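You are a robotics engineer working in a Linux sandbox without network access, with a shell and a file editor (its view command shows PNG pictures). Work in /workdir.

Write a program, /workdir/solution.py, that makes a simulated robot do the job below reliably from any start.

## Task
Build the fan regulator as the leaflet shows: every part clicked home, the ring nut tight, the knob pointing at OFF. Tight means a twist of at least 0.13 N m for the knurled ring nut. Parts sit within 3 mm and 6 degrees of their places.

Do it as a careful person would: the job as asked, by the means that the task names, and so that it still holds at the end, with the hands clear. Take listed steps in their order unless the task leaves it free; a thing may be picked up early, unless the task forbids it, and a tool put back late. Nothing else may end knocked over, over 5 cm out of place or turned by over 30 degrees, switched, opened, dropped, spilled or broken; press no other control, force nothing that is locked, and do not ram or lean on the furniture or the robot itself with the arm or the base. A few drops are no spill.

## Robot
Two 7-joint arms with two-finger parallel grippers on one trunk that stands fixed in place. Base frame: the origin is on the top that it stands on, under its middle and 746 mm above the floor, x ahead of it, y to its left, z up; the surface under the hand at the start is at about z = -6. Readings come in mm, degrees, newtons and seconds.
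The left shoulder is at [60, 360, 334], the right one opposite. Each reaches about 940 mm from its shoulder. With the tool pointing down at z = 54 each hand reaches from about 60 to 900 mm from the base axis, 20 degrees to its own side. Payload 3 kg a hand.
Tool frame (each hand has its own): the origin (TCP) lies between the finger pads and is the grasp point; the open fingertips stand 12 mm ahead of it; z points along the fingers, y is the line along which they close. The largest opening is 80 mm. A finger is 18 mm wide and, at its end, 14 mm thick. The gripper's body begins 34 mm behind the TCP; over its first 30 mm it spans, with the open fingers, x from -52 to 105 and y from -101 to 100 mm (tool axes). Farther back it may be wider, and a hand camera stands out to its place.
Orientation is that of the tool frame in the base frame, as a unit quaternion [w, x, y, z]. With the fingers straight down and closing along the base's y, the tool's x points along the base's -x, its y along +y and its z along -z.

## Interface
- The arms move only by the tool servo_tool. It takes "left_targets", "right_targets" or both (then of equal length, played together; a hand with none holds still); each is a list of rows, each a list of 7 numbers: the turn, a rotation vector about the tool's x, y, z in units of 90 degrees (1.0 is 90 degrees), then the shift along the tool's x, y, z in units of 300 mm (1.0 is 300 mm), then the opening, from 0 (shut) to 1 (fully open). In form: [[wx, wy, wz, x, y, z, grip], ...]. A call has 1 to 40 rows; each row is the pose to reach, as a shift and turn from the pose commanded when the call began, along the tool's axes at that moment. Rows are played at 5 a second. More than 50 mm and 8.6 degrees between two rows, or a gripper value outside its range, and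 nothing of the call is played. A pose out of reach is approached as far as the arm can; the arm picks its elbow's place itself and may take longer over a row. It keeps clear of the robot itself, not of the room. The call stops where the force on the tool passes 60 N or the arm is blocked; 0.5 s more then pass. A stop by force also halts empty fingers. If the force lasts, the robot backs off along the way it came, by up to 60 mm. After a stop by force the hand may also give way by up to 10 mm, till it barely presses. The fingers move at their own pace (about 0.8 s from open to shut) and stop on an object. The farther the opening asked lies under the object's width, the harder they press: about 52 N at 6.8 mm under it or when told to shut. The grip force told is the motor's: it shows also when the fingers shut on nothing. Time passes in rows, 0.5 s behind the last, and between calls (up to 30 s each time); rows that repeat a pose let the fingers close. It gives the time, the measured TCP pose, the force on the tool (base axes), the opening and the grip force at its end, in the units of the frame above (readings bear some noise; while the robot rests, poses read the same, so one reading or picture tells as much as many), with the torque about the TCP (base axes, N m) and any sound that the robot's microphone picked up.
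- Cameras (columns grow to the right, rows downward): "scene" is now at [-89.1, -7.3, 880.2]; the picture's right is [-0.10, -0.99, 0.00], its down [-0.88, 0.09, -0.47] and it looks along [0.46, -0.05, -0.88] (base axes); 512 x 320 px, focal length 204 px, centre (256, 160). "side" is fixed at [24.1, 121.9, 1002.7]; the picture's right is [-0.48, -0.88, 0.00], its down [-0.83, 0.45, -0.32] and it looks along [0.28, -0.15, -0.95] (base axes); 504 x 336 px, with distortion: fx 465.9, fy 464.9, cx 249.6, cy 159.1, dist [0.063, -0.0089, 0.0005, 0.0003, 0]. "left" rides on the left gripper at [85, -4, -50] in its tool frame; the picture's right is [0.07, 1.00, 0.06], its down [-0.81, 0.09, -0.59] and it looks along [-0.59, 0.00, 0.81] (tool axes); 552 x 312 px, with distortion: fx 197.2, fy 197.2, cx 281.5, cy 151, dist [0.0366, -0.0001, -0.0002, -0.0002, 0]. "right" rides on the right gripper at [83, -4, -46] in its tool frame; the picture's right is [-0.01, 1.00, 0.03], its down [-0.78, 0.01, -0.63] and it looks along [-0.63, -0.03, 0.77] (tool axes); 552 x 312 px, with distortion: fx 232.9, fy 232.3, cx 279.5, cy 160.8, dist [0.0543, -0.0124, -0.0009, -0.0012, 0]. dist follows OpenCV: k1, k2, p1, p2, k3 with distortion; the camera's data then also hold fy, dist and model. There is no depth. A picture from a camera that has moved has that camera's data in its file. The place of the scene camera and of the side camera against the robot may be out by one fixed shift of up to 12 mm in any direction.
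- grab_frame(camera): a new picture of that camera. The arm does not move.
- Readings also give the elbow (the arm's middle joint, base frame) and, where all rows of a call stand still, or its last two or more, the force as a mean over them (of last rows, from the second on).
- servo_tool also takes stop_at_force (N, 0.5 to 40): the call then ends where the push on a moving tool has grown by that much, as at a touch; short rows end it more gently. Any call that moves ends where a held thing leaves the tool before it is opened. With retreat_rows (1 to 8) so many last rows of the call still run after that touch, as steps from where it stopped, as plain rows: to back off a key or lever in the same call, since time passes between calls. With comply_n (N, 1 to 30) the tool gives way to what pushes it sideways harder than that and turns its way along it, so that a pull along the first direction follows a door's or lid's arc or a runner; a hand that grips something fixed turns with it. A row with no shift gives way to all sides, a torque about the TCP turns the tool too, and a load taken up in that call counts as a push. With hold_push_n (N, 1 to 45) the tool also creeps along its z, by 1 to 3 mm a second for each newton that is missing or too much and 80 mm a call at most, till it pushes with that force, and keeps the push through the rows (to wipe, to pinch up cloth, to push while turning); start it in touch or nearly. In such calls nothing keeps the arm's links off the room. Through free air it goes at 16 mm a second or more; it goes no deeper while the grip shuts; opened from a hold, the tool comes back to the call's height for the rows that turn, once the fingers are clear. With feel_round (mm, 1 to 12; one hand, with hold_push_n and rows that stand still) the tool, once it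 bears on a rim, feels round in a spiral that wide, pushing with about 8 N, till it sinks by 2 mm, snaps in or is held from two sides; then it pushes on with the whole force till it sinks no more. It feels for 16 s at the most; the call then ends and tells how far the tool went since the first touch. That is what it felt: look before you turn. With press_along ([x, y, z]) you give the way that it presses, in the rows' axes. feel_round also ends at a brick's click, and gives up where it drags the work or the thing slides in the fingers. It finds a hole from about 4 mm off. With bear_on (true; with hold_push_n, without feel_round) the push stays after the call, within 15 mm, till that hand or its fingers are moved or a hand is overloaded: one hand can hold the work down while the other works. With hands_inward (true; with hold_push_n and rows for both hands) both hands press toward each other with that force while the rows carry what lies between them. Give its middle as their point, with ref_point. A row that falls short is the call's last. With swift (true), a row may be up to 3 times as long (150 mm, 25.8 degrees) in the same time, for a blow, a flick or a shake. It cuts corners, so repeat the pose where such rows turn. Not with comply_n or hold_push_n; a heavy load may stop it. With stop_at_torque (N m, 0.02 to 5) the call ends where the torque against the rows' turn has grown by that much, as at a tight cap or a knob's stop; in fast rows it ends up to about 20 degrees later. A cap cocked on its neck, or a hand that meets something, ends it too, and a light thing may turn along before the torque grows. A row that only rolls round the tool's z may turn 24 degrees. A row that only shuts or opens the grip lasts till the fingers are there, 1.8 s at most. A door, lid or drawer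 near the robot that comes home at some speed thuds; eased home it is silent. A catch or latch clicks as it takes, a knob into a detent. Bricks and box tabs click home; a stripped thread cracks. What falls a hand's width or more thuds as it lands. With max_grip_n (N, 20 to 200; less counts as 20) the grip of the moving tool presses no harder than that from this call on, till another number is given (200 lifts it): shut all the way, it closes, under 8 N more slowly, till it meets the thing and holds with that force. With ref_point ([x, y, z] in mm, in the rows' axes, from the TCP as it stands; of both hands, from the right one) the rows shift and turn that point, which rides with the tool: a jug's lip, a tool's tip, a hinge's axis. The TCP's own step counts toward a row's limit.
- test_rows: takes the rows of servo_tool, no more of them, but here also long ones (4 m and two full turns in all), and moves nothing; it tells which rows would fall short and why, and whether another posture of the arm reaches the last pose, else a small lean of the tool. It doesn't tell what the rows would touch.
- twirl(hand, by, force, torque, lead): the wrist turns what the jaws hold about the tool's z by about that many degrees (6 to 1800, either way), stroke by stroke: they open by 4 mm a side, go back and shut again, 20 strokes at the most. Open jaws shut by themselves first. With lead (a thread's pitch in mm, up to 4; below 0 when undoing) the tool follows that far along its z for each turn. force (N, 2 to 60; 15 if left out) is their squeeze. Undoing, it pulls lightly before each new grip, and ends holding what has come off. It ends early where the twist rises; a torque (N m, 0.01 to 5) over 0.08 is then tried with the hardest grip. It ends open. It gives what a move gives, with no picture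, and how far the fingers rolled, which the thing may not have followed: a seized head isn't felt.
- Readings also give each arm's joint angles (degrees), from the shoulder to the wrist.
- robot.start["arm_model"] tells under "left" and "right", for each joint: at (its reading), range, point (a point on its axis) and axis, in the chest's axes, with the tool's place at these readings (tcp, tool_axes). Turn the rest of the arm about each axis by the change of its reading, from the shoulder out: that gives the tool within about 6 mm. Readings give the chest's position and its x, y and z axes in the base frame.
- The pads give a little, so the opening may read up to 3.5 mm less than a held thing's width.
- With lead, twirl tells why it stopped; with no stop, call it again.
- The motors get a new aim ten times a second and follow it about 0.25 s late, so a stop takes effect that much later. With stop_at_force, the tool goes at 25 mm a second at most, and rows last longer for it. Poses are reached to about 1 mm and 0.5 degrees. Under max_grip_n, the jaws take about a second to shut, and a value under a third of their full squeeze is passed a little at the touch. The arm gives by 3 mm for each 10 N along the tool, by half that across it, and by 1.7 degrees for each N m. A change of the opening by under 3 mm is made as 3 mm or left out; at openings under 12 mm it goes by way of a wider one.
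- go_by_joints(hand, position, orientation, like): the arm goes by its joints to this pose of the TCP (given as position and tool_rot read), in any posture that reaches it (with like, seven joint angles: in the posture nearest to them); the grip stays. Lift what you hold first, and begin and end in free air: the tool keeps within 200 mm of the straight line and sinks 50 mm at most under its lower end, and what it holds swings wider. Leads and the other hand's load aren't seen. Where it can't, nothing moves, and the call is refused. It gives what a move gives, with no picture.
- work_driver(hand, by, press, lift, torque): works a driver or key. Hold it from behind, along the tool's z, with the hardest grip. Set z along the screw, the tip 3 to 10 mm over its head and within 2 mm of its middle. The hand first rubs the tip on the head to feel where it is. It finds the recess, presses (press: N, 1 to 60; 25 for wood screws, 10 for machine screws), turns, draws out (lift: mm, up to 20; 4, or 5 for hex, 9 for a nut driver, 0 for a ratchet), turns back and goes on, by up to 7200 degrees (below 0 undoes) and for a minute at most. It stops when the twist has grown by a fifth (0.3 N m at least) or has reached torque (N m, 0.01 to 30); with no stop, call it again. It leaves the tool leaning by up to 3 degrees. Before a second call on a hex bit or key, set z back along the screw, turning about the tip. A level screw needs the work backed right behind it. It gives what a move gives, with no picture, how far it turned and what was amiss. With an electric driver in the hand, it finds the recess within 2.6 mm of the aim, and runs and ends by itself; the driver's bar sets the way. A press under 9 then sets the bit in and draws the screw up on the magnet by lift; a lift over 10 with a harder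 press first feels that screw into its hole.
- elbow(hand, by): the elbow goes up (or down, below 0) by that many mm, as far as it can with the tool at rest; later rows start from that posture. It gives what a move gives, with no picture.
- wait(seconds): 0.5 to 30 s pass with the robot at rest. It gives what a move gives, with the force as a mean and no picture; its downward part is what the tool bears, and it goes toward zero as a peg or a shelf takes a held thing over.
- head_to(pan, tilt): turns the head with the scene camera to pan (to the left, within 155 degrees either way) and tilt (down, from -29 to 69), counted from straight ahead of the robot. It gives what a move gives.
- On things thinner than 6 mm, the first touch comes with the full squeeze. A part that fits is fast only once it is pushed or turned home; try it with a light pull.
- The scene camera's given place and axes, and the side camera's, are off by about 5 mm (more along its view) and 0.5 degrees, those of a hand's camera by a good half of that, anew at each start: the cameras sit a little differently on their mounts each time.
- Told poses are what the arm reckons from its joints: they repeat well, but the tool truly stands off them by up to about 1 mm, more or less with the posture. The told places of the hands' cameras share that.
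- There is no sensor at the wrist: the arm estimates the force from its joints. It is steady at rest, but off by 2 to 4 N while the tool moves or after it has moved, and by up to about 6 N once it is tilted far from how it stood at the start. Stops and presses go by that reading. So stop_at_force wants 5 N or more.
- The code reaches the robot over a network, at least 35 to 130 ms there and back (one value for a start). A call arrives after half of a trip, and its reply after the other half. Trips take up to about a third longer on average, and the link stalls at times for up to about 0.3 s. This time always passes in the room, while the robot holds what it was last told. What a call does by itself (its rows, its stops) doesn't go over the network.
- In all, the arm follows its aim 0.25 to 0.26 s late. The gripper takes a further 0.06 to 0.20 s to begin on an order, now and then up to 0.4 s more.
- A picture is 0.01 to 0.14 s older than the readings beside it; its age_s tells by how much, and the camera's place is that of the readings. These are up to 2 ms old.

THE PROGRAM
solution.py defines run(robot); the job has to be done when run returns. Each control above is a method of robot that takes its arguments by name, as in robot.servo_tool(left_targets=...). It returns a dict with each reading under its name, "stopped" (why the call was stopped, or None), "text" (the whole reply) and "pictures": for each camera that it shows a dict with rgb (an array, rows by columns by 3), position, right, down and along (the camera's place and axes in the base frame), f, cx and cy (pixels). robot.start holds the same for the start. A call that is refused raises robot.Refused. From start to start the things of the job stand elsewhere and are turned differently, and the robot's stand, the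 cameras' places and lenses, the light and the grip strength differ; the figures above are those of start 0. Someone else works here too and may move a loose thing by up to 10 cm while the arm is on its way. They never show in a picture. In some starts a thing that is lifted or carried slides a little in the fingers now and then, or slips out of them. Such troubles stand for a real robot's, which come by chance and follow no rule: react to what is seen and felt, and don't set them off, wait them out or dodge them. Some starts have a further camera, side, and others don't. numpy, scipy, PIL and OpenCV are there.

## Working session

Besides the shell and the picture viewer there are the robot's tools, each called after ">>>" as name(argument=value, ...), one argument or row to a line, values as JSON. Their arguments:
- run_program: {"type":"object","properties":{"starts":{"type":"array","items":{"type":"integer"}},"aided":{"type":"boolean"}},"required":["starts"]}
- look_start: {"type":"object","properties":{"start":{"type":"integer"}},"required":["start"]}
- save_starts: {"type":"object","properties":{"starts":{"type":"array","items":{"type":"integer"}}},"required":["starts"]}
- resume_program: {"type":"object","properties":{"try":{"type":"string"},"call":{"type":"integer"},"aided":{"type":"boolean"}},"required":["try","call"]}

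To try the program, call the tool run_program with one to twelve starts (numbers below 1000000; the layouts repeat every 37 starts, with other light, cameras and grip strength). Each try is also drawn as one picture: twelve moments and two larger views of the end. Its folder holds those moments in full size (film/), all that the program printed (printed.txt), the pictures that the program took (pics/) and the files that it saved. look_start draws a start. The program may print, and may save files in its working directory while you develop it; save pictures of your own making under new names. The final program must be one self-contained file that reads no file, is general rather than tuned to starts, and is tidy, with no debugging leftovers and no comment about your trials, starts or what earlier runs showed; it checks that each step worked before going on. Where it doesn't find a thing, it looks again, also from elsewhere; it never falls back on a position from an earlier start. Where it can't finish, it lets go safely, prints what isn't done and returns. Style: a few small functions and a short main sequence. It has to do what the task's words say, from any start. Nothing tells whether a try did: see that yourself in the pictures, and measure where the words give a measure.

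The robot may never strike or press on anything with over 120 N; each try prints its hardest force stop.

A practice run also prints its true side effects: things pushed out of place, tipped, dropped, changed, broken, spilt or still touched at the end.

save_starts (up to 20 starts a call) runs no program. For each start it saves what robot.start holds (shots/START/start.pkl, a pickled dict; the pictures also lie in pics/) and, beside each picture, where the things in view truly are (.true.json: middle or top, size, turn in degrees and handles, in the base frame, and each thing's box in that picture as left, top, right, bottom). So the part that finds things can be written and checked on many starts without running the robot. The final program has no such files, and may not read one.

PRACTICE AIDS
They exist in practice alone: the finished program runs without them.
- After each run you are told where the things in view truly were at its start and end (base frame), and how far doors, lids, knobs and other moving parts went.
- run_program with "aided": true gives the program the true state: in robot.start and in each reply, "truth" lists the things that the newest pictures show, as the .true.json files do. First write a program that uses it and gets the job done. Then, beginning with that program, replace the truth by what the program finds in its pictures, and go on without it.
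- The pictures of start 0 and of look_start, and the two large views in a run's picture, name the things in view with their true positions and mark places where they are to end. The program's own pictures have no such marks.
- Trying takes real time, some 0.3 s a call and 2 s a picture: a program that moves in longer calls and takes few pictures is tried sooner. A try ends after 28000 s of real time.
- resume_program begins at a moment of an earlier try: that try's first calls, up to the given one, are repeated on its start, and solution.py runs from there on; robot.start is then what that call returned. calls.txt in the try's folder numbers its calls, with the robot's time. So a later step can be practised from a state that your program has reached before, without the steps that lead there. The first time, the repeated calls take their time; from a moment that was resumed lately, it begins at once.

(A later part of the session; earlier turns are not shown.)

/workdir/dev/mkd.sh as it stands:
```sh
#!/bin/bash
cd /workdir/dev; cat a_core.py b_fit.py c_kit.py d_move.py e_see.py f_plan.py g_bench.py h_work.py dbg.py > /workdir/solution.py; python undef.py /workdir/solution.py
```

```bash
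cd /workdir; cat dev/h_work.py
```

```text
# ---------------------------------------------------------------- picking up and setting down

def least_quality(bench, part, thing, sights):
    """How well the thing's edges must fit for it to count as the part; better where it could be something else."""
    place, screens = thing.outer(part.middle), bench.screens(part)
    least = max(0.36 - 0.04 * sum(doubted is part for doubted, _ in bench.doubts), 0.2)
    if agreement(part, thing, sights, screens) < -0.2:
        return np.inf
    if part is TERMINAL and bench.nest.distance(place) < 20:  # It has the board's colour.
        return 0.5
    if part is NUT:  # From some sides, but not from all, a lead's plug looks like the nut on its edge.
        least = 0.38 if min(agreement(part, thing, [sight], screens) for sight in sights) > 0.28 else 0.53
    return min(least + np.clip(bench.nest.like(MAT).distance(place) - 90, 0, 30) / 120, 0.58)


def recognise(bench, part, views, place):
    """Measures the part near the place and notes it there if it fits well enough; tells whether it does."""
    sights = bench.sights(views)
    thing, quality = measure(part, sights, bench, place)
    log(" locate", [s.view.arm.side[0] + str(s.view.index) for s in sights][::2], "q%.2f a%.2f" % (quality, agreement(part, thing, sights, bench.screens(part)) if thing else 0), versus(part, thing))  # DEBUG
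    if not thing or quality < least_quality(bench, part, thing, sights):
        return False
    if part is NUT and thing.pose[2, 2] < 0:
        thing = thing.at(thing.frame(2 * part.middle) @ FLIPS[1])
    rim = thing.outer(part.shape.edges[:, :3])
    gap = (rim[:, 2] - bench.floor(rim)).min()
    bench.loose[part] = thing.at(shift(-gap * Z) @ thing.pose) if abs(gap) < 2.5 else thing
    return True


def locate(bench, part):
    """Measures the part from close by, with the arm that is likely to take it; again if it lay off the aim."""
    for _ in range(2):
        place, rough = bench.loose[part].outer(part.middle), best_move(bench, part, easy_grasps)
        bench.use(rough.arm if rough else bench.active)
        if not recognise(bench, part, look_around(bench, bench.arms, place), place):
            bench.doubts.append((part, place))
            raise Failed(f"the {part.name} is not where it seemed to be")
        if norm(bench.loose[part].outer(part.middle) - place) < 20:
            break


def look_again(bench, part):
    """Looks for a part that was lost: in its seat if it may have dropped there, then all over the table."""
    seat = bench.seated(part).outer(part.middle)
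    views = look_around(bench, [bench.active], seat)
    follow_nest(bench, views)
    if not (part in bench.handled and recognise(bench, part, views, seat)):
        take_stock(bench, views + survey(bench))
    if part not in bench.loose:
        raise Failed(f"the {part.name} is not in sight")


def lower(arm, pose, tolerance):
    """Moves straight to the pose and stops at a touch, which may come early by the tolerance."""
    if not arm.move(pose, 8, stop_at_force=8) and arm.is_at(pose, 4, 4):
        arm.settle(pose)
    if not arm.is_at(pose, tolerance, 4):
        log("   lower stopped", arm.position - pose[:3, 3], arm.force, arm.reply["stopped"], arm.look().index)  # DEBUG
        raise Failed("the hand met something on its way down")


def rise(bench, arm):
    """Lifts the hand clear of everything near it; tells what stopped it, if anything did."""
    return arm.move(raised(bench.above(arm, arm.pose), arm.position[2]), 15)


def check_grip(arm, grasp):
    if not -4.5 < arm.width - grasp.width < (2 if grasp.final else 12):
        raise Failed(f"the hand holds {arm.width:.0f} mm instead of {grasp.width:.0f} mm")


def reach_for(bench, part):
    """Brings a hand over the part for the best move that its arm can follow; gives that move, or None."""
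    bench.out_of_reach.clear()
    for _ in range(15):
        move = best_move(bench, part, easy_grasps) or best_move(bench, part, awkward_grasps)
        if not move or bench.go_above(move.arm, move.grasp.pose, move.grasp.opening):
            return move
        bench.out_of_reach.append(move)
    return None


def drag(bench, part):
    """Draws a part that the jaws can't get round into the open."""
    for _, arm, pose, way in sorted(drags(bench, part), key=lambda option: -option[0])[:15]:
        if bench.go_above(arm, pose, 0):
            lower(arm, shift(5 * Z) @ pose, 6)
            arm.move(shift(-15 * Z) @ pose, 2.5, stop_at_force=6)
            log(" DRAG", arm.side, way, arm.position - pose[:3, 3], arm.force, arm.look().index)  # DEBUG
            arm.move(shift(-1.5 * Z) @ arm.pose)
            arm.move(shift(way) @ arm.pose, 5, stop_at_force=20)
            log("  dragged", arm.position - pose[:3, 3], arm.force, arm.look().index, brief(tru(part)))  # DEBUG
            bench.loose[part] = bench.loose[part].at(shift(way) @ bench.loose[part].pose)
            rise(bench, arm)
            return
    raise Failed(f"no way to take the {part.name} was found")


def pick_up(bench, part, arm, grasp):
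    lower(arm, grasp.pose, 3)
    arm.set_opening(0)
    bench.handled.add(part)
    held = inv(arm.pose) @ grasp.pose @ grasp.held
    arm.load = bench.loose[part].at(placed(grasp.held, [held[0, 3], grasp.held[1, 3], held[2, 3]]))
    log(" picked", arm.side, "tilt %.0f->%.0f cost %.1f" % (angle_between(arm.pose[:3, 2], -Z), grasp.tilt, grasp.cost), "FINAL" * int(grasp.final), "w %.1f/%.1f" % (arm.width, grasp.width), "t%d" % arm.reply["t"], "call", arm.robot.n)  # DEBUG
    check_grip(arm, grasp)


def let_go(bench, arm):
    arm.set_opening(arm.width + 9)
    arm.load = None
    rise(bench, arm)


def carry(bench, arm, poses):
    """Lifts the load and takes it to above the first of the hand's poses that it can reach; gives that pose."""
    if rise(bench, arm):
        raise Failed("the part did not come up with the hand")
    for pose in itertools.islice(poses, 12):
        if bench.go_above(arm, pose, arm.opening):
            return pose
    raise Failed("the part can't be carried there")


def put_down(bench, part, arm, poses):
    """Sets the held part down with the hand at one of these poses; again and more firmly if it clings to a pad."""
    pose, load = carry(bench, arm, poses), arm.load
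    for depth in (0, 3, 3, 3):
        lower(arm, shift(-depth * Z) @ pose, 14)
        bench.loose[part] = load.at(arm.pose @ load.pose)
        if norm(arm.position - pose[:3, 3]) > 1 or arm.width < 3 or depth: log("  put down", "CLINGS" * bool(depth), arm.position - pose[:3, 3], arm.force, arm.width)  # DEBUG
        let_go(bench, arm)
        arm.set_opening(0)
        if arm.width < 3:
            break
    arm.set_opening(80)


def stage(bench, part, move):
    """Sets the held part down in the open, turned as the move has it."""
    targets = itertools.chain([move.target], (pose for _, pose in set_downs(bench, part, move.grasp, move.arm)))
    put_down(bench, part, move.arm, (target @ inv(move.arm.load.pose) for target in targets))


def recover(bench, part, move):
    """Empties the hand after a mishap: the part goes back where it lay, or else down where it is."""
    arm = bench.active
    try:
        arm.set_opening(arm.opening)
        if arm.load and arm.width > 3 and not bench.clicked and not arm.is_at(move.grasp.pose, 5, 181):
            put_down(bench, part, arm, [move.grasp.pose])
    except Failed:
        arm.move(shift((bench.floor(arm.position) - arm.position[2]) * Z) @ arm.pose, 8, stop_at_force=8)
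    if arm.load:
        let_go(bench, arm)
    rise(bench, arm)


# ---------------------------------------------------------------- seating

# Where a part is offered, from the middle of its seat outward, till it goes in.
OFFERS = np.vstack([np.zeros((2, 2)), circle(2.2)[[0, 6, 2, 8, 4, 10]], np.zeros(2), circle(4.4)])


def refit(thing, views, slack, others=()):
    """The thing fitted where it should be, or farther off if it fits clearly better there; and how well."""
    near, far = (fit(thing, views, slack, (*first, 3, 2, 1.5, 1.5), others) for first in [(), (14, 7)])
    refit.debug = "q%.2f/%.2f" % (near[1], far[1])  # DEBUG
    return far if far[1] > near[1] + 0.1 else near


def follow_load(arm, part, view):
    """Measures how far the part has slid down in the fingers."""
    in_hand = copy.copy(view)
    in_hand.tool = np.eye(4)
    slack = [0.3, 0.1, 3, 0.3, 3, 4] if part is KNOB else [0.1, 0.1, 3, 0.2, 0.3, 0.2]
    load, quality = refit(arm.load, [in_hand], slack)
    log("  load", view.index, refit.debug, load.outer(part.middle) - arm.load.outer(part.middle), rotvec_of(load.pose @ inv(arm.load.pose)).round(1), versus(part, load.at(view.tool @ load.pose)))  # DEBUG
    if quality < 0.3:
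        raise Failed(f"the {part.name} has slipped")
    if not (part.in_pocket and are_near(load.pose, arm.load.pose, 1.9, 5)):  # Less is felt better than seen.
        arm.load = load


def follow_nest(bench, views, least=0.0):
    """Corrects the nest's place by the largest part on it, if that has moved by at least so much."""
    if not views:
        return
    hosts = [bench.seated(part) for part in (COVER, BOARD) if part in bench.fitted] + [bench.nest]
    host, load = hosts[0], bench.active.load
    others = [thing for thing in bench.built() if thing.corners()[:, 2].max() > host.corners()[:, 2].max()]
    others += [load.at(views[0].tool @ load.pose)] if load else []
    found, quality = refit(host, views, [3, 3, 1, 0, 0, 1], others)
    found = placed(found.pose, [*found.position[:2], host.position[2]])
    log("  host", len(views), refit.debug, (found[:2, 3] - host.position[:2]).round(1), rotvec_of(found @ inv(host.pose))[2:].round(1))  # DEBUG
    if quality > (0.45 if len(views) > 1 else 0.6) and not are_near(found, host.pose, least, least):
        bench.nests = {arm: nest.at(found @ inv(host.pose) @ nest.pose) for arm, nest in bench.nests.items()}


def insert(bench, part, move):
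    """Lowers the part into its seat, or the nut to just over its thread.

    Where the part lands on the rim, it is lifted and offered a little aside.
    """
    def hand(*offset):
        return bench.nest.pose @ shift(*offset) @ seat @ inv(arm.load.pose)

    arm, seat, height, rim = move.arm, inv(bench.nest.pose) @ move.target, part.lead, 3.8
    carry(bench, arm, [hand(0, 0, 0)])
    check_grip(arm, move.grasp)
    view = arm.look()
    follow_load(arm, part, view)
    follow_nest(bench, [view], least=1.5)
    for x, y in OFFERS:
        lower(arm, hand(x, y, height), 4)
        arm.move(hand(x, y, 13.5 if part is NUT else -8), 2.5, stop_at_force=6)
        check_grip(arm, move.grasp)
        height = arm.position[2] - hand(0, 0, 0)[2, 3]
        log("  touch", (inv(bench.nest.pose) @ arm.pose @ arm.load.pose - seat)[:3, 3].round(1), arm.force, *bench.sounds, arm.look().index, versus(part, bench.seated(part)))  # DEBUG
        if bench.clicked or height < (16.5 if part is NUT else rim - 1.5):
            return
        arm.move(shift(3 * Z) @ arm.pose)
        if height < 13:  # Higher up it has met a neighbour.
            rim = np.clip(height, rim, 7)
        height += 2.5
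    raise Failed(f"the {part.name} does not go into its seat")


def press(bench, part):
    """Pushes down till the part clicks or the push is firm, then eases off. The arm gives 0.3 mm a newton."""
    arm, firm = bench.active, 20 if part is DIAL else 54
    trace = []  # DEBUG
    for _ in range(16):
        step = min(0.3 * (firm + 4 - arm.force[2]), 2.5)
        if bench.clicked or arm.force[2] > firm or arm.move(shift(-step * Z) @ arm.pose, 1.5):
            break
        trace.append("%.1f/%.0f" % (arm.position[2], arm.force[2]))  # DEBUG
    for _ in range(4):
        if arm.force[2] > 7:
            arm.move(shift(0.3 * (arm.force[2] - 3) * Z) @ arm.pose, 2)
    log("  press", *trace[:1], *trace[-2:], *arm.sounds or ["NO CLICK"])  # DEBUG


def press_with_fingertips(bench, part):
    """Presses on the part's top: on the switch's shaft with one finger, on the board and the cover from beside it."""
    arm, top = bench.active, bench.seated(part).outer([0, 5, part.shape.high[2]] if part is SWITCH else 2 * part.middle)
    arm.opening = 0 if part.small else 34
    log("  FINGERTIPS", part.name)  # DEBUG
    poses = [hand_pose(top, bearing(bench.nest.pose[:3, 0]) + yaw) for yaw in (0, 180)]
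    pose = carry(bench, arm, sorted(poses, key=arm.strain))
    lower(arm, shift(20 * Z) @ pose, 3)
    arm.move(pose, 2.5, stop_at_force=6)
    press(bench, part)
    rise(bench, arm)


def mend(bench):
    """After something was heard to pop loose, presses on each fitted part that can still be reached."""
    hidden = {COVER: set(PARTS[:PARTS.index(COVER)]) - {SWITCH}, DIAL: {COVER}, NUT: {NUT}, KNOB: {SWITCH}}
    missing = bench.sounds.count("pop") - bench.sounds.count("snap") + (bench.fitted[-1] not in (DIAL, NUT))
    for part in bench.fitted:
        if not any(part in hidden.get(other, ()) for other in bench.fitted):
            bench.sounds.clear()
            press_with_fingertips(bench, part)
            missing -= bench.clicked
    print("A part popped loose and", "was not heard to click home again." if missing > 0 else "clicked home again.")


def wind_back(arm, pose):
    """Opens the jaws and turns them round the nut to the pose, clear of the dial."""
    arm.set_opening(NUT.size[0] + 8)
    start = raised(arm.pose, pose[2, 3] + 2)
    arm.play([start, *arm.sweep(start, placed(pose, start[:3, 3]))])
    arm.raise_elbow()
    lower(arm, pose, 5)


def holds_twist(arm, pose, lead):
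    """Twists the nut with about twice the torque asked for; tells whether it withstands that."""
    wind_back(arm, pose)
    reply = arm.call("twirl", hand=arm.side, by=80, force=30, torque=0.25, lead=lead)
    log("  twirl", reply.get("fingers rolled"), (reply["stopped"] or "")[-30:], arm.position - pose[:3, 3], arm.force, arm.joints[2], *arm.sounds, arm.look().index, brief(tru(NUT)))  # DEBUG
    return "torque asked for" in str(reply["stopped"])


def screw_on(bench, arm):
    """Lets the nut settle on its thread, runs it down and tightens it; tells whether it is tight.

    So as not to pull the switch out, the hand grips lightly, bears down and turns about the middle of the base's play.
    """
    def hand(roll, height):
        return hand_pose([*axis[:2], max(height, lowest)], bearing(axis - arm.shoulder) - 45 * arm.sign - roll)

    play = bench.middles[arm] - bench.nest.position
    axis = bench.nest.position + np.clip(play, -1.5, 1.5) * (norm(play[:2]) < 2.8)
    lowest = (bench.seated(NUT).pose @ inv(arm.load.pose))[2, 3] + 0.8
    height, lead = min(arm.position[2], lowest + 8), 1.5 * arm.load.scale
    wind_back(arm, hand(-15, height))
    arm.set_opening(0, most_squeeze=20)  # A grip across the others draws the base to the hand's axis.
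    for _ in range(20):
        wind_back(arm, hand(-105, height))
        arm.set_opening(0, most_squeeze=20)
        height -= lead * 210 / 360
        arm.play([shift(-1.5 * Z) @ pose for pose in [arm.pose, *arm.sweep(arm.pose, hand(105, height))]])
        log("  stroke", (arm.reply["stopped"] or "")[:70], arm.position - hand(0, height)[:3, 3], arm.force, arm.width, arm.joints[::2], *arm.sounds, arm.look().index, brief(tru(NUT)))  # DEBUG
        if height < lowest and all(holds_twist(arm, hand(0, lowest), lead) for _ in range(2)):
            return True
    return False


def inspect(bench, part):
    """Measures the nest and the part on it from several sides; gives the part's pose against its seat."""
    views = look_around(bench, [bench.active], bench.seated(part).outer(2 * part.middle))
    if not views:
        raise Failed(f"the {part.name} can't be seen")
    if part not in (BOARD, COVER):
        follow_nest(bench, views)
    found, quality = refit(bench.loose[part], views, [1, 1, 3, 2, 2, 5], bench.built())
    if part is KNOB:
        found, quality = refined(part, found, views, bench.built())
    log("  inspect", views[0].index, refit.debug, (found.position - bench.seated(part).position).round(1), rotvec_of(inv(bench.nest.pose) @ found.pose).round(1), *bench.sounds, versus(part, found))  # DEBUG
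    bench.loose[part] = found
    return views, quality


def sits_right(bench, part):
    """Whether the part was measured in its seat and pointing the right way."""
    off = inv(bench.seated(part).pose) @ bench.loose[part].pose
    yaw = 0 if part is NUT else min(abs(bearing((off @ spin)[:3, 0])) for spin in part.ways_round)
    return norm(off[:3, 3]) < 2.5 and angle_between(off[:3, 2], Z) < 3.5 and yaw < 3


def confirm(bench, part, fast):
    """Looks whether the part is in its seat, presses it home if it isn't fast yet, and notes it as fitted."""
    views, quality = inspect(bench, part)
    seated = quality > 0.3 and sits_right(bench, part) or bench.clicked and part not in (DIAL, NUT, KNOB)
    if seated and not fast and part is not NUT:
        press_with_fingertips(bench, part)
        fast = "snap" in bench.sounds
    if seated and fast:
        del bench.loose[part]
        bench.fitted.append(part)
        if part in (BOARD, COVER):
            follow_nest(bench, views)
        if "pop" in bench.sounds:
            mend(bench)
    log("  FITTED" if part in bench.fitted else "  NOT FITTED", "seated" if seated else "UNSEATED")  # DEBUG


def mount(bench, part, move):
    """Seats the held part and makes it fast. A nut or knob that is on the shaft already is only turned."""
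    arm = move.arm
    if part.round and norm(bench.nest.inner(bench.loose[part].position)[:2]) < 3:
        arm.play(arm.sweep(arm.pose, placed(move.target @ inv(arm.load.pose), arm.position)))
    else:
        insert(bench, part, move)
    if part is NUT:
        fast = screw_on(bench, arm)
    else:
        press(bench, part)
        fast = bench.clicked or part is DIAL
    bench.loose[part] = bench.seated(part)
    let_go(bench, arm)
    confirm(bench, part, fast)


# ---------------------------------------------------------------- the job

STEPS = 20  # How often a part may be taken up, to stand it up, to seat it or after a mishap.


def advance(bench, part):
    """Finds the part and takes it one step nearer to its seat."""
    move, lost = None, part not in bench.loose
    try:
        if lost:
            look_again(bench, part)
        locate(bench, part)
        if lost and part not in (DIAL, NUT) and sits_right(bench, part):
            confirm(bench, part, bench.clicked)
        elif move := reach_for(bench, part):
            bench.tried.append(move)
            pick_up(bench, part, move.arm, move.grasp)
            (mount if move.grasp.final else stage)(bench, part, move)
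        else:
            drag(bench, part)
    except Failed as failure:
        print(f"Looking again: {failure}.")
        log(" FAILED", failure, "t%d" % bench.active.reply["t"], "call", bench.active.robot.n, *bench.sounds)  # DEBUG
        recover(bench, part, move)
        bench.loose.pop(part, None)


def build(bench):
    for arm in bench.arms:
        lifted = raised(arm.pose, 320)
        arm.play(through(arm.pose, [lifted, shift(min(540 - lifted[0, 3], 0) * X) @ lifted]))
        park(bench, arm)
    find_kit(bench)
    for part in PARTS:
        TAG[0] = part.name; log(part.name, "t%d" % bench.active.reply["t"], "call", bench.active.robot.n)  # DEBUG
        bench.sounds.clear()
        bench.tried.clear()
        for _ in range(STEPS):
            if part not in bench.fitted:
                advance(bench, part)
        if part not in bench.fitted and KEEP_GOING: log("GAVE UP", part.name); continue  # DEBUG
        if part not in bench.fitted:
            raise Failed(f"the {part.name} could not be fitted")


def run(robot):
    bench = Bench(robot)
    try:
        build(bench)
    except Failed as failure:
        print(f"Stopped: {failure}. Not fitted:", ", ".join(part.name for part in PARTS if part not in bench.fitted))
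    with contextlib.suppress(Failed):
        park(bench, bench.active)
```

View /tmp/pre.png

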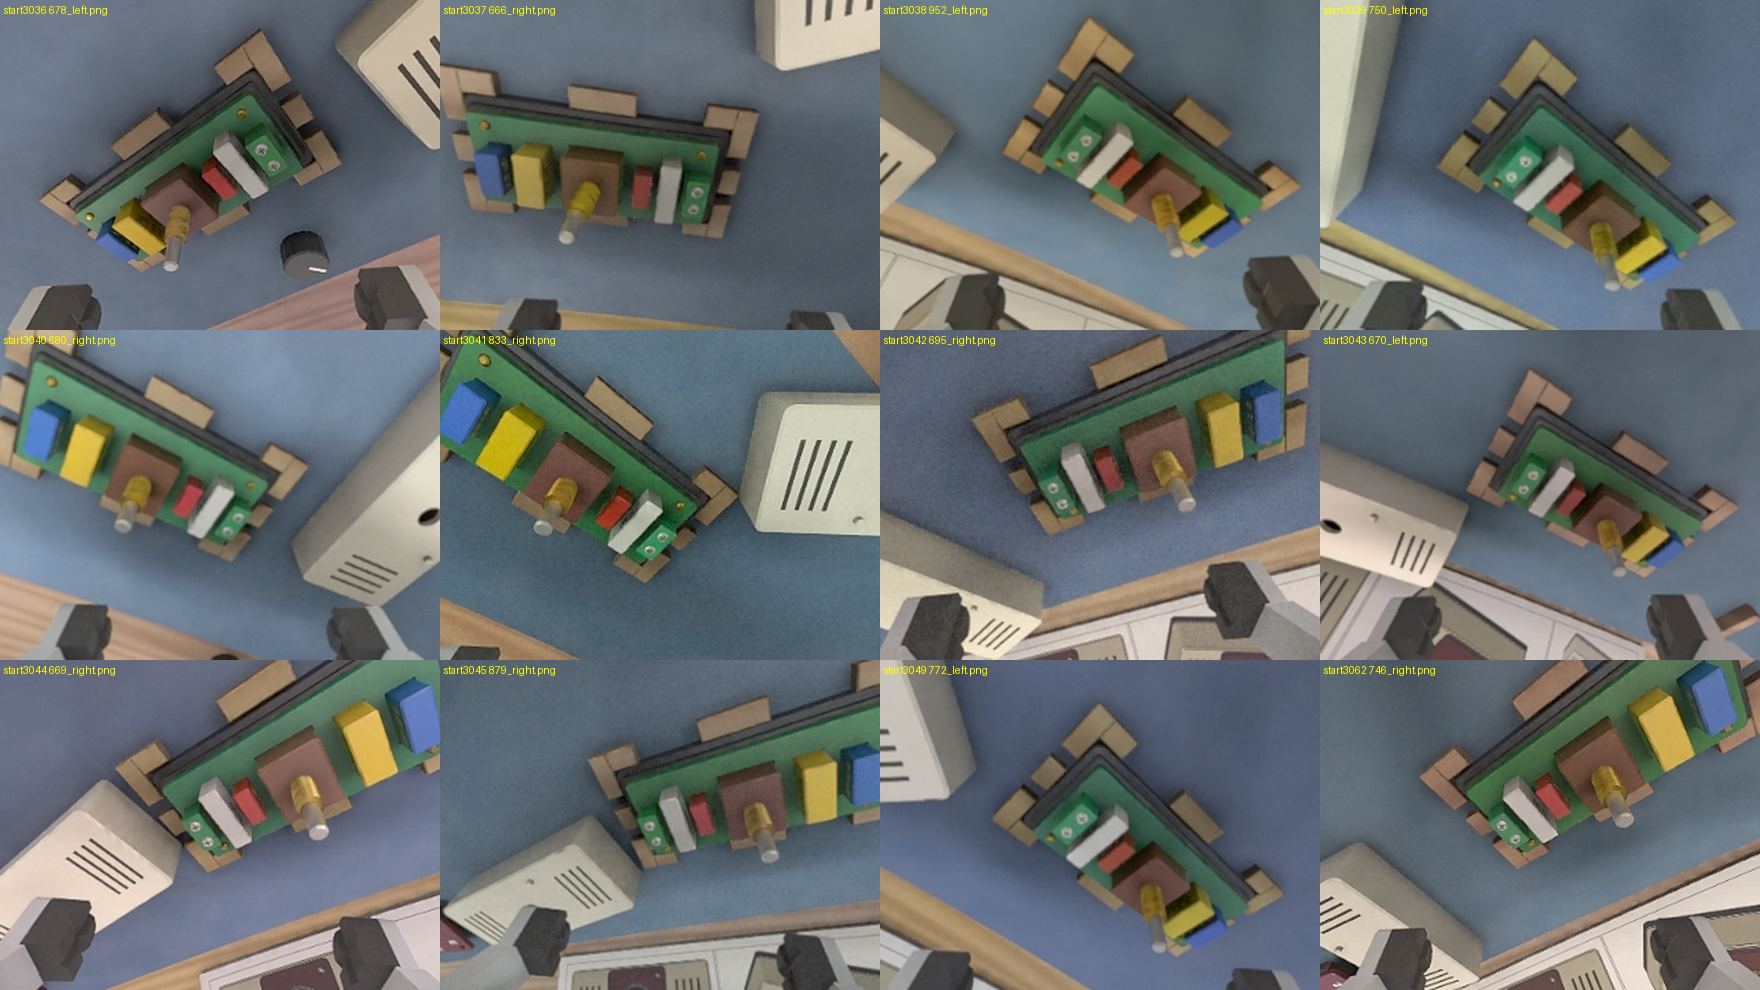

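```bash
cd /workdir/dev && ./mkd.sh; cat dbg*.py | head -120; cat lg.sh ev.sh
```

```text
unused __getattr__
unused os


import pickle,time,traceback,os
np.set_printoptions(suppress=True,linewidth=200,precision=2)
LOG=[]; TAG=['']; TRUTH={}
_logf=open('log.txt','w')
def log(*a): print(*a,file=_logf,flush=True)
def _look(arm):
    r=arm.robot.grab_frame(camera=arm.side); p=dict(r['pictures'][arm.side])
    if r.get('heard'): log('HEARD IN LOOK',r['heard'])
    v=View(p,camera_pose(p)@inv(arm.told_mount),arm); v.index=len(LOG); v.truth=r.get('truth')
    TRUTH.update({t['name']:t for t in v.truth or []})
    LOG.append(dict(tag=TAG[0],side=arm.side,pic=p,tool=v.tool,width=arm.width,told=arm.told_mount,mount=arm.mount,truth=r.get('truth'),q=arm.joints,t=arm.reply['t']))
    return v
Arm.look=_look
def dump(): pickle.dump(LOG,open('shots.pkl','wb'))
TNAME={'cover':'regulator cover','ring nut':'knurled ring nut','knob':'regulator knob'}
def tru(part): return TRUTH.get(TNAME.get(part.name,part.name))
def brief(t): return t and [t[k] for k in ('centre','yaw','tilt','foot_top_z')]
def versus(part,thing):
    t=tru(part)
    if not thing: return 'none'
    c=thing.outer(part.shape.high[2]/2*Z); tilt=angle_between(thing.pose[:3,2],Z)
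    if not t: return '@%s tilt %.0f'%(c.round(1),tilt)
    return 'err %s tilt %.0f/%d'%((c-t['centre']).round(1),tilt,t['tilt'])+(' yaw %.0f'%wrap(bearing(thing.pose[:3,0])-t['yaw']) if tilt<10 else '')
class Spy:
    def __init__(s,robot): s._r=robot; s.start=robot.start; s.Refused=robot.Refused; s.n=0; s.f=open('spy.txt','w')
    def __getattr__(s,name):
        def call(**kw):
            s.n+=1; r=getattr(s._r,name)(**kw)
            side=kw.get('hand') or ('left' if 'left_targets' in kw else 'right')
            if name not in ('grab_frame','test_rows'):
                extra={k:v for k,v in r.items() if not k.startswith(('left','right','chest','head')) and k not in ('text','pictures','truth','t','stopped')}
                print(s.n,'t%.0f'%r['t'],name,side[0],{k:(len(v) if 'targets' in k else v) for k,v in kw.items() if k!='hand'},*[r[side+k] for k in ('_position','_contact_force','_moment','_width','_grip_force')],np.round(r[side+'_joint angles']).astype(int).tolist(),r['stopped'] or '',extra or '',file=s.f,flush=True)
            return r
        return call
KEEP_GOING=False
run2=globals().get('run')
def run(robot):
    TRUTH.update({t['name']:t for t in robot.start.get('truth') or []}); t0=time.time()
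    spy=Spy(robot)
    if 'right' not in robot.start['pictures']: spy.start={**robot.start,'pictures':{s:robot.grab_frame(camera=s)['pictures'][s] for s in ('left','right')}}
    try: run2(spy)
    except Exception: log(traceback.format_exc()); print('EXC')
    finally: dump(); log('real %.0f cpu %.0f pics %d'%(time.time()-t0,time.process_time(),len(LOG)))
#!/bin/bash
cat /workdir/runs/$1*/log.txt | grep -v -E "^True|options" | sed 's/\.0\([],]\)/\1/g; s/  */ /g; s/; the commanded pose[a-z ]*//; s/\[ /[/g' | cut -c1-${2:-260}
#!/bin/bash
for d in /workdir/runs/$1*; do echo "== $(basename $d)"; grep -v stroke $d/log.txt | grep -E "stopped|PARK BY|DRAG|FINGERTIPS|pop|thud|crack|GAVE|NOT FITTED|FAILED|Trace|CLINGS|missed|refused" | sed 's/\.0\([],]\)/\1/g; s/  */ /g; s/; the commanded pose[a-z ]*//; s/\[ /[/g' | cut -c1-170 | head -${2:-14}; done
```

>>> run_program(
  starts=[3041,3045],
)

```text
start 3041: the program ran to its end; ended at 2042 s after 1276 calls; force stops 6, the hardest at 64 N; side effects: none; picture: runs/082_start3041/film.png
truly, at the start (base frame, mm): dial plate middle [400.0, -202.0, 20.0], turned 156.0 degrees; circuit board middle [426.0, 257.0, 21.0], turned -88.0 degrees; rotary switch middle [298.0, 304.0, 19.0], turned -173.0 degrees; large capacitor middle [295.0, 362.0, 12.0], turned -15.0 degrees; medium capacitor middle [350.0, 202.0, 11.0], turned -107.0 degrees; small capacitor middle [253.0, 89.0, 10.0], turned 178.0 degrees; ceramic resistor middle [272.0, 27.0, 11.0], turned 8.0 degrees; terminal block middle [335.0, 157.0, 11.0], turned -174.0 degrees; regulator cover middle [455.0, -52.0, 23.0], turned -56.0 degrees; knurled ring nut middle [227.0, -261.0, 6.0], turned -18.0 degrees; regulator knob middle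 [238.0, -152.0, 15.0], turned 0.0 degrees; fan regulator leaflet middle [610.0, 2.0, 128.0], turned -92.0 degrees; regulator base middle [371.0, 60.0, 16.0], turned -94.0 degrees; regulator kit board middle [362.0, 61.0, 7.0], turned -94.0 degrees
truly, at the end (base frame, mm): dial plate middle [373.0, 61.0, 45.0], turned -94.0 degrees; circuit board middle [373.0, 61.0, 21.0], turned -94.0 degrees; rotary switch middle [373.0, 61.0, 44.0], turned 86.0 degrees; large capacitor middle [375.0, 86.0, 29.0], turned 86.0 degrees; medium capacitor middle [376.0, 103.0, 28.0], turned 86.0 degrees; small capacitor middle [371.0, 39.0, 27.0], turned -93.0 degrees; ceramic resistor middle [371.0, 27.0, 27.0], turned 86.0 degrees; terminal block middle [370.0, 15.0, 27.0], turned 86.0 degrees; regulator cover middle [373.0, 61.0, 30.0], turned -94.0 degrees; knurled ring nut middle [373.0, 61.0, 51.0], turned -46.0 degrees; regulator knob middle [373.0, 61.0, 64.0], turned -93.0 degrees
A part popped loose and clicked home again.
Looking again: the knob has slipped.

start 3045: the program ran to its end; ended at 1797 s after 1064 calls; force stops 0; side effects: none; picture: runs/082_start3045/film.png
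truly, at the start (base frame, mm): dial plate middle [363.0, -270.0, 23.0], turned 167.0 degrees; circuit board middle [414.0, 219.0, 24.0], turned 72.0 degrees; rotary switch middle [429.0, 316.0, 22.0], turned -64.0 degrees; large capacitor middle [267.0, -1.0, 15.0], turned -88.0 degrees; medium capacitor middle [318.0, 197.0, 14.0], turned -100.0 degrees; small capacitor middle [276.0, -290.0, 14.0], turned 31.0 degrees; ceramic resistor middle [437.0, -303.0, 2.0], turned -104.0 degrees; terminal block middle [441.0, 12.0, 14.0], turned -56.0 degrees; regulator cover middle [361.0, -135.0, 27.0], turned -86.0 degrees; knurled ring nut middle [190.0, -234.0, 13.0], turned -44.0 degrees; regulator knob middle [226.0, -115.0, 18.0], turned -152.0 degrees; fan regulator leaflet middle [590.0, -24.0, 130.0], turned -100.0 degrees
truly, at the end (base frame, mm): dial plate middle [348.0, 14.0, 50.0], turned -98.0 degrees; circuit board middle [348.0, 15.0, 24.0], turned -98.0 degrees; rotary switch middle [348.0, 15.0, 49.0], turned -99.0 degrees; large capacitor middle [352.0, 41.0, 33.0], turned -98.0 degrees; medium capacitor middle [354.0, 58.0, 32.0], turned 83.0 degrees; small capacitor middle [345.0, -9.0, 31.0], turned -97.0 degrees; ceramic resistor middle [343.0, -21.0, 31.0], turned 82.0 degrees; terminal block middle [342.0, -34.0, 31.0], turned 82.0 degrees; regulator cover middle [348.0, 15.0, 35.0], turned -98.0 degrees; knurled ring nut middle [348.0, 15.0, 56.0], turned -123.0 degrees; regulator knob middle [348.0, 15.0, 70.0], turned -95.0 degrees
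Looking again: the part slipped out.
A part popped loose and clicked home again.
```

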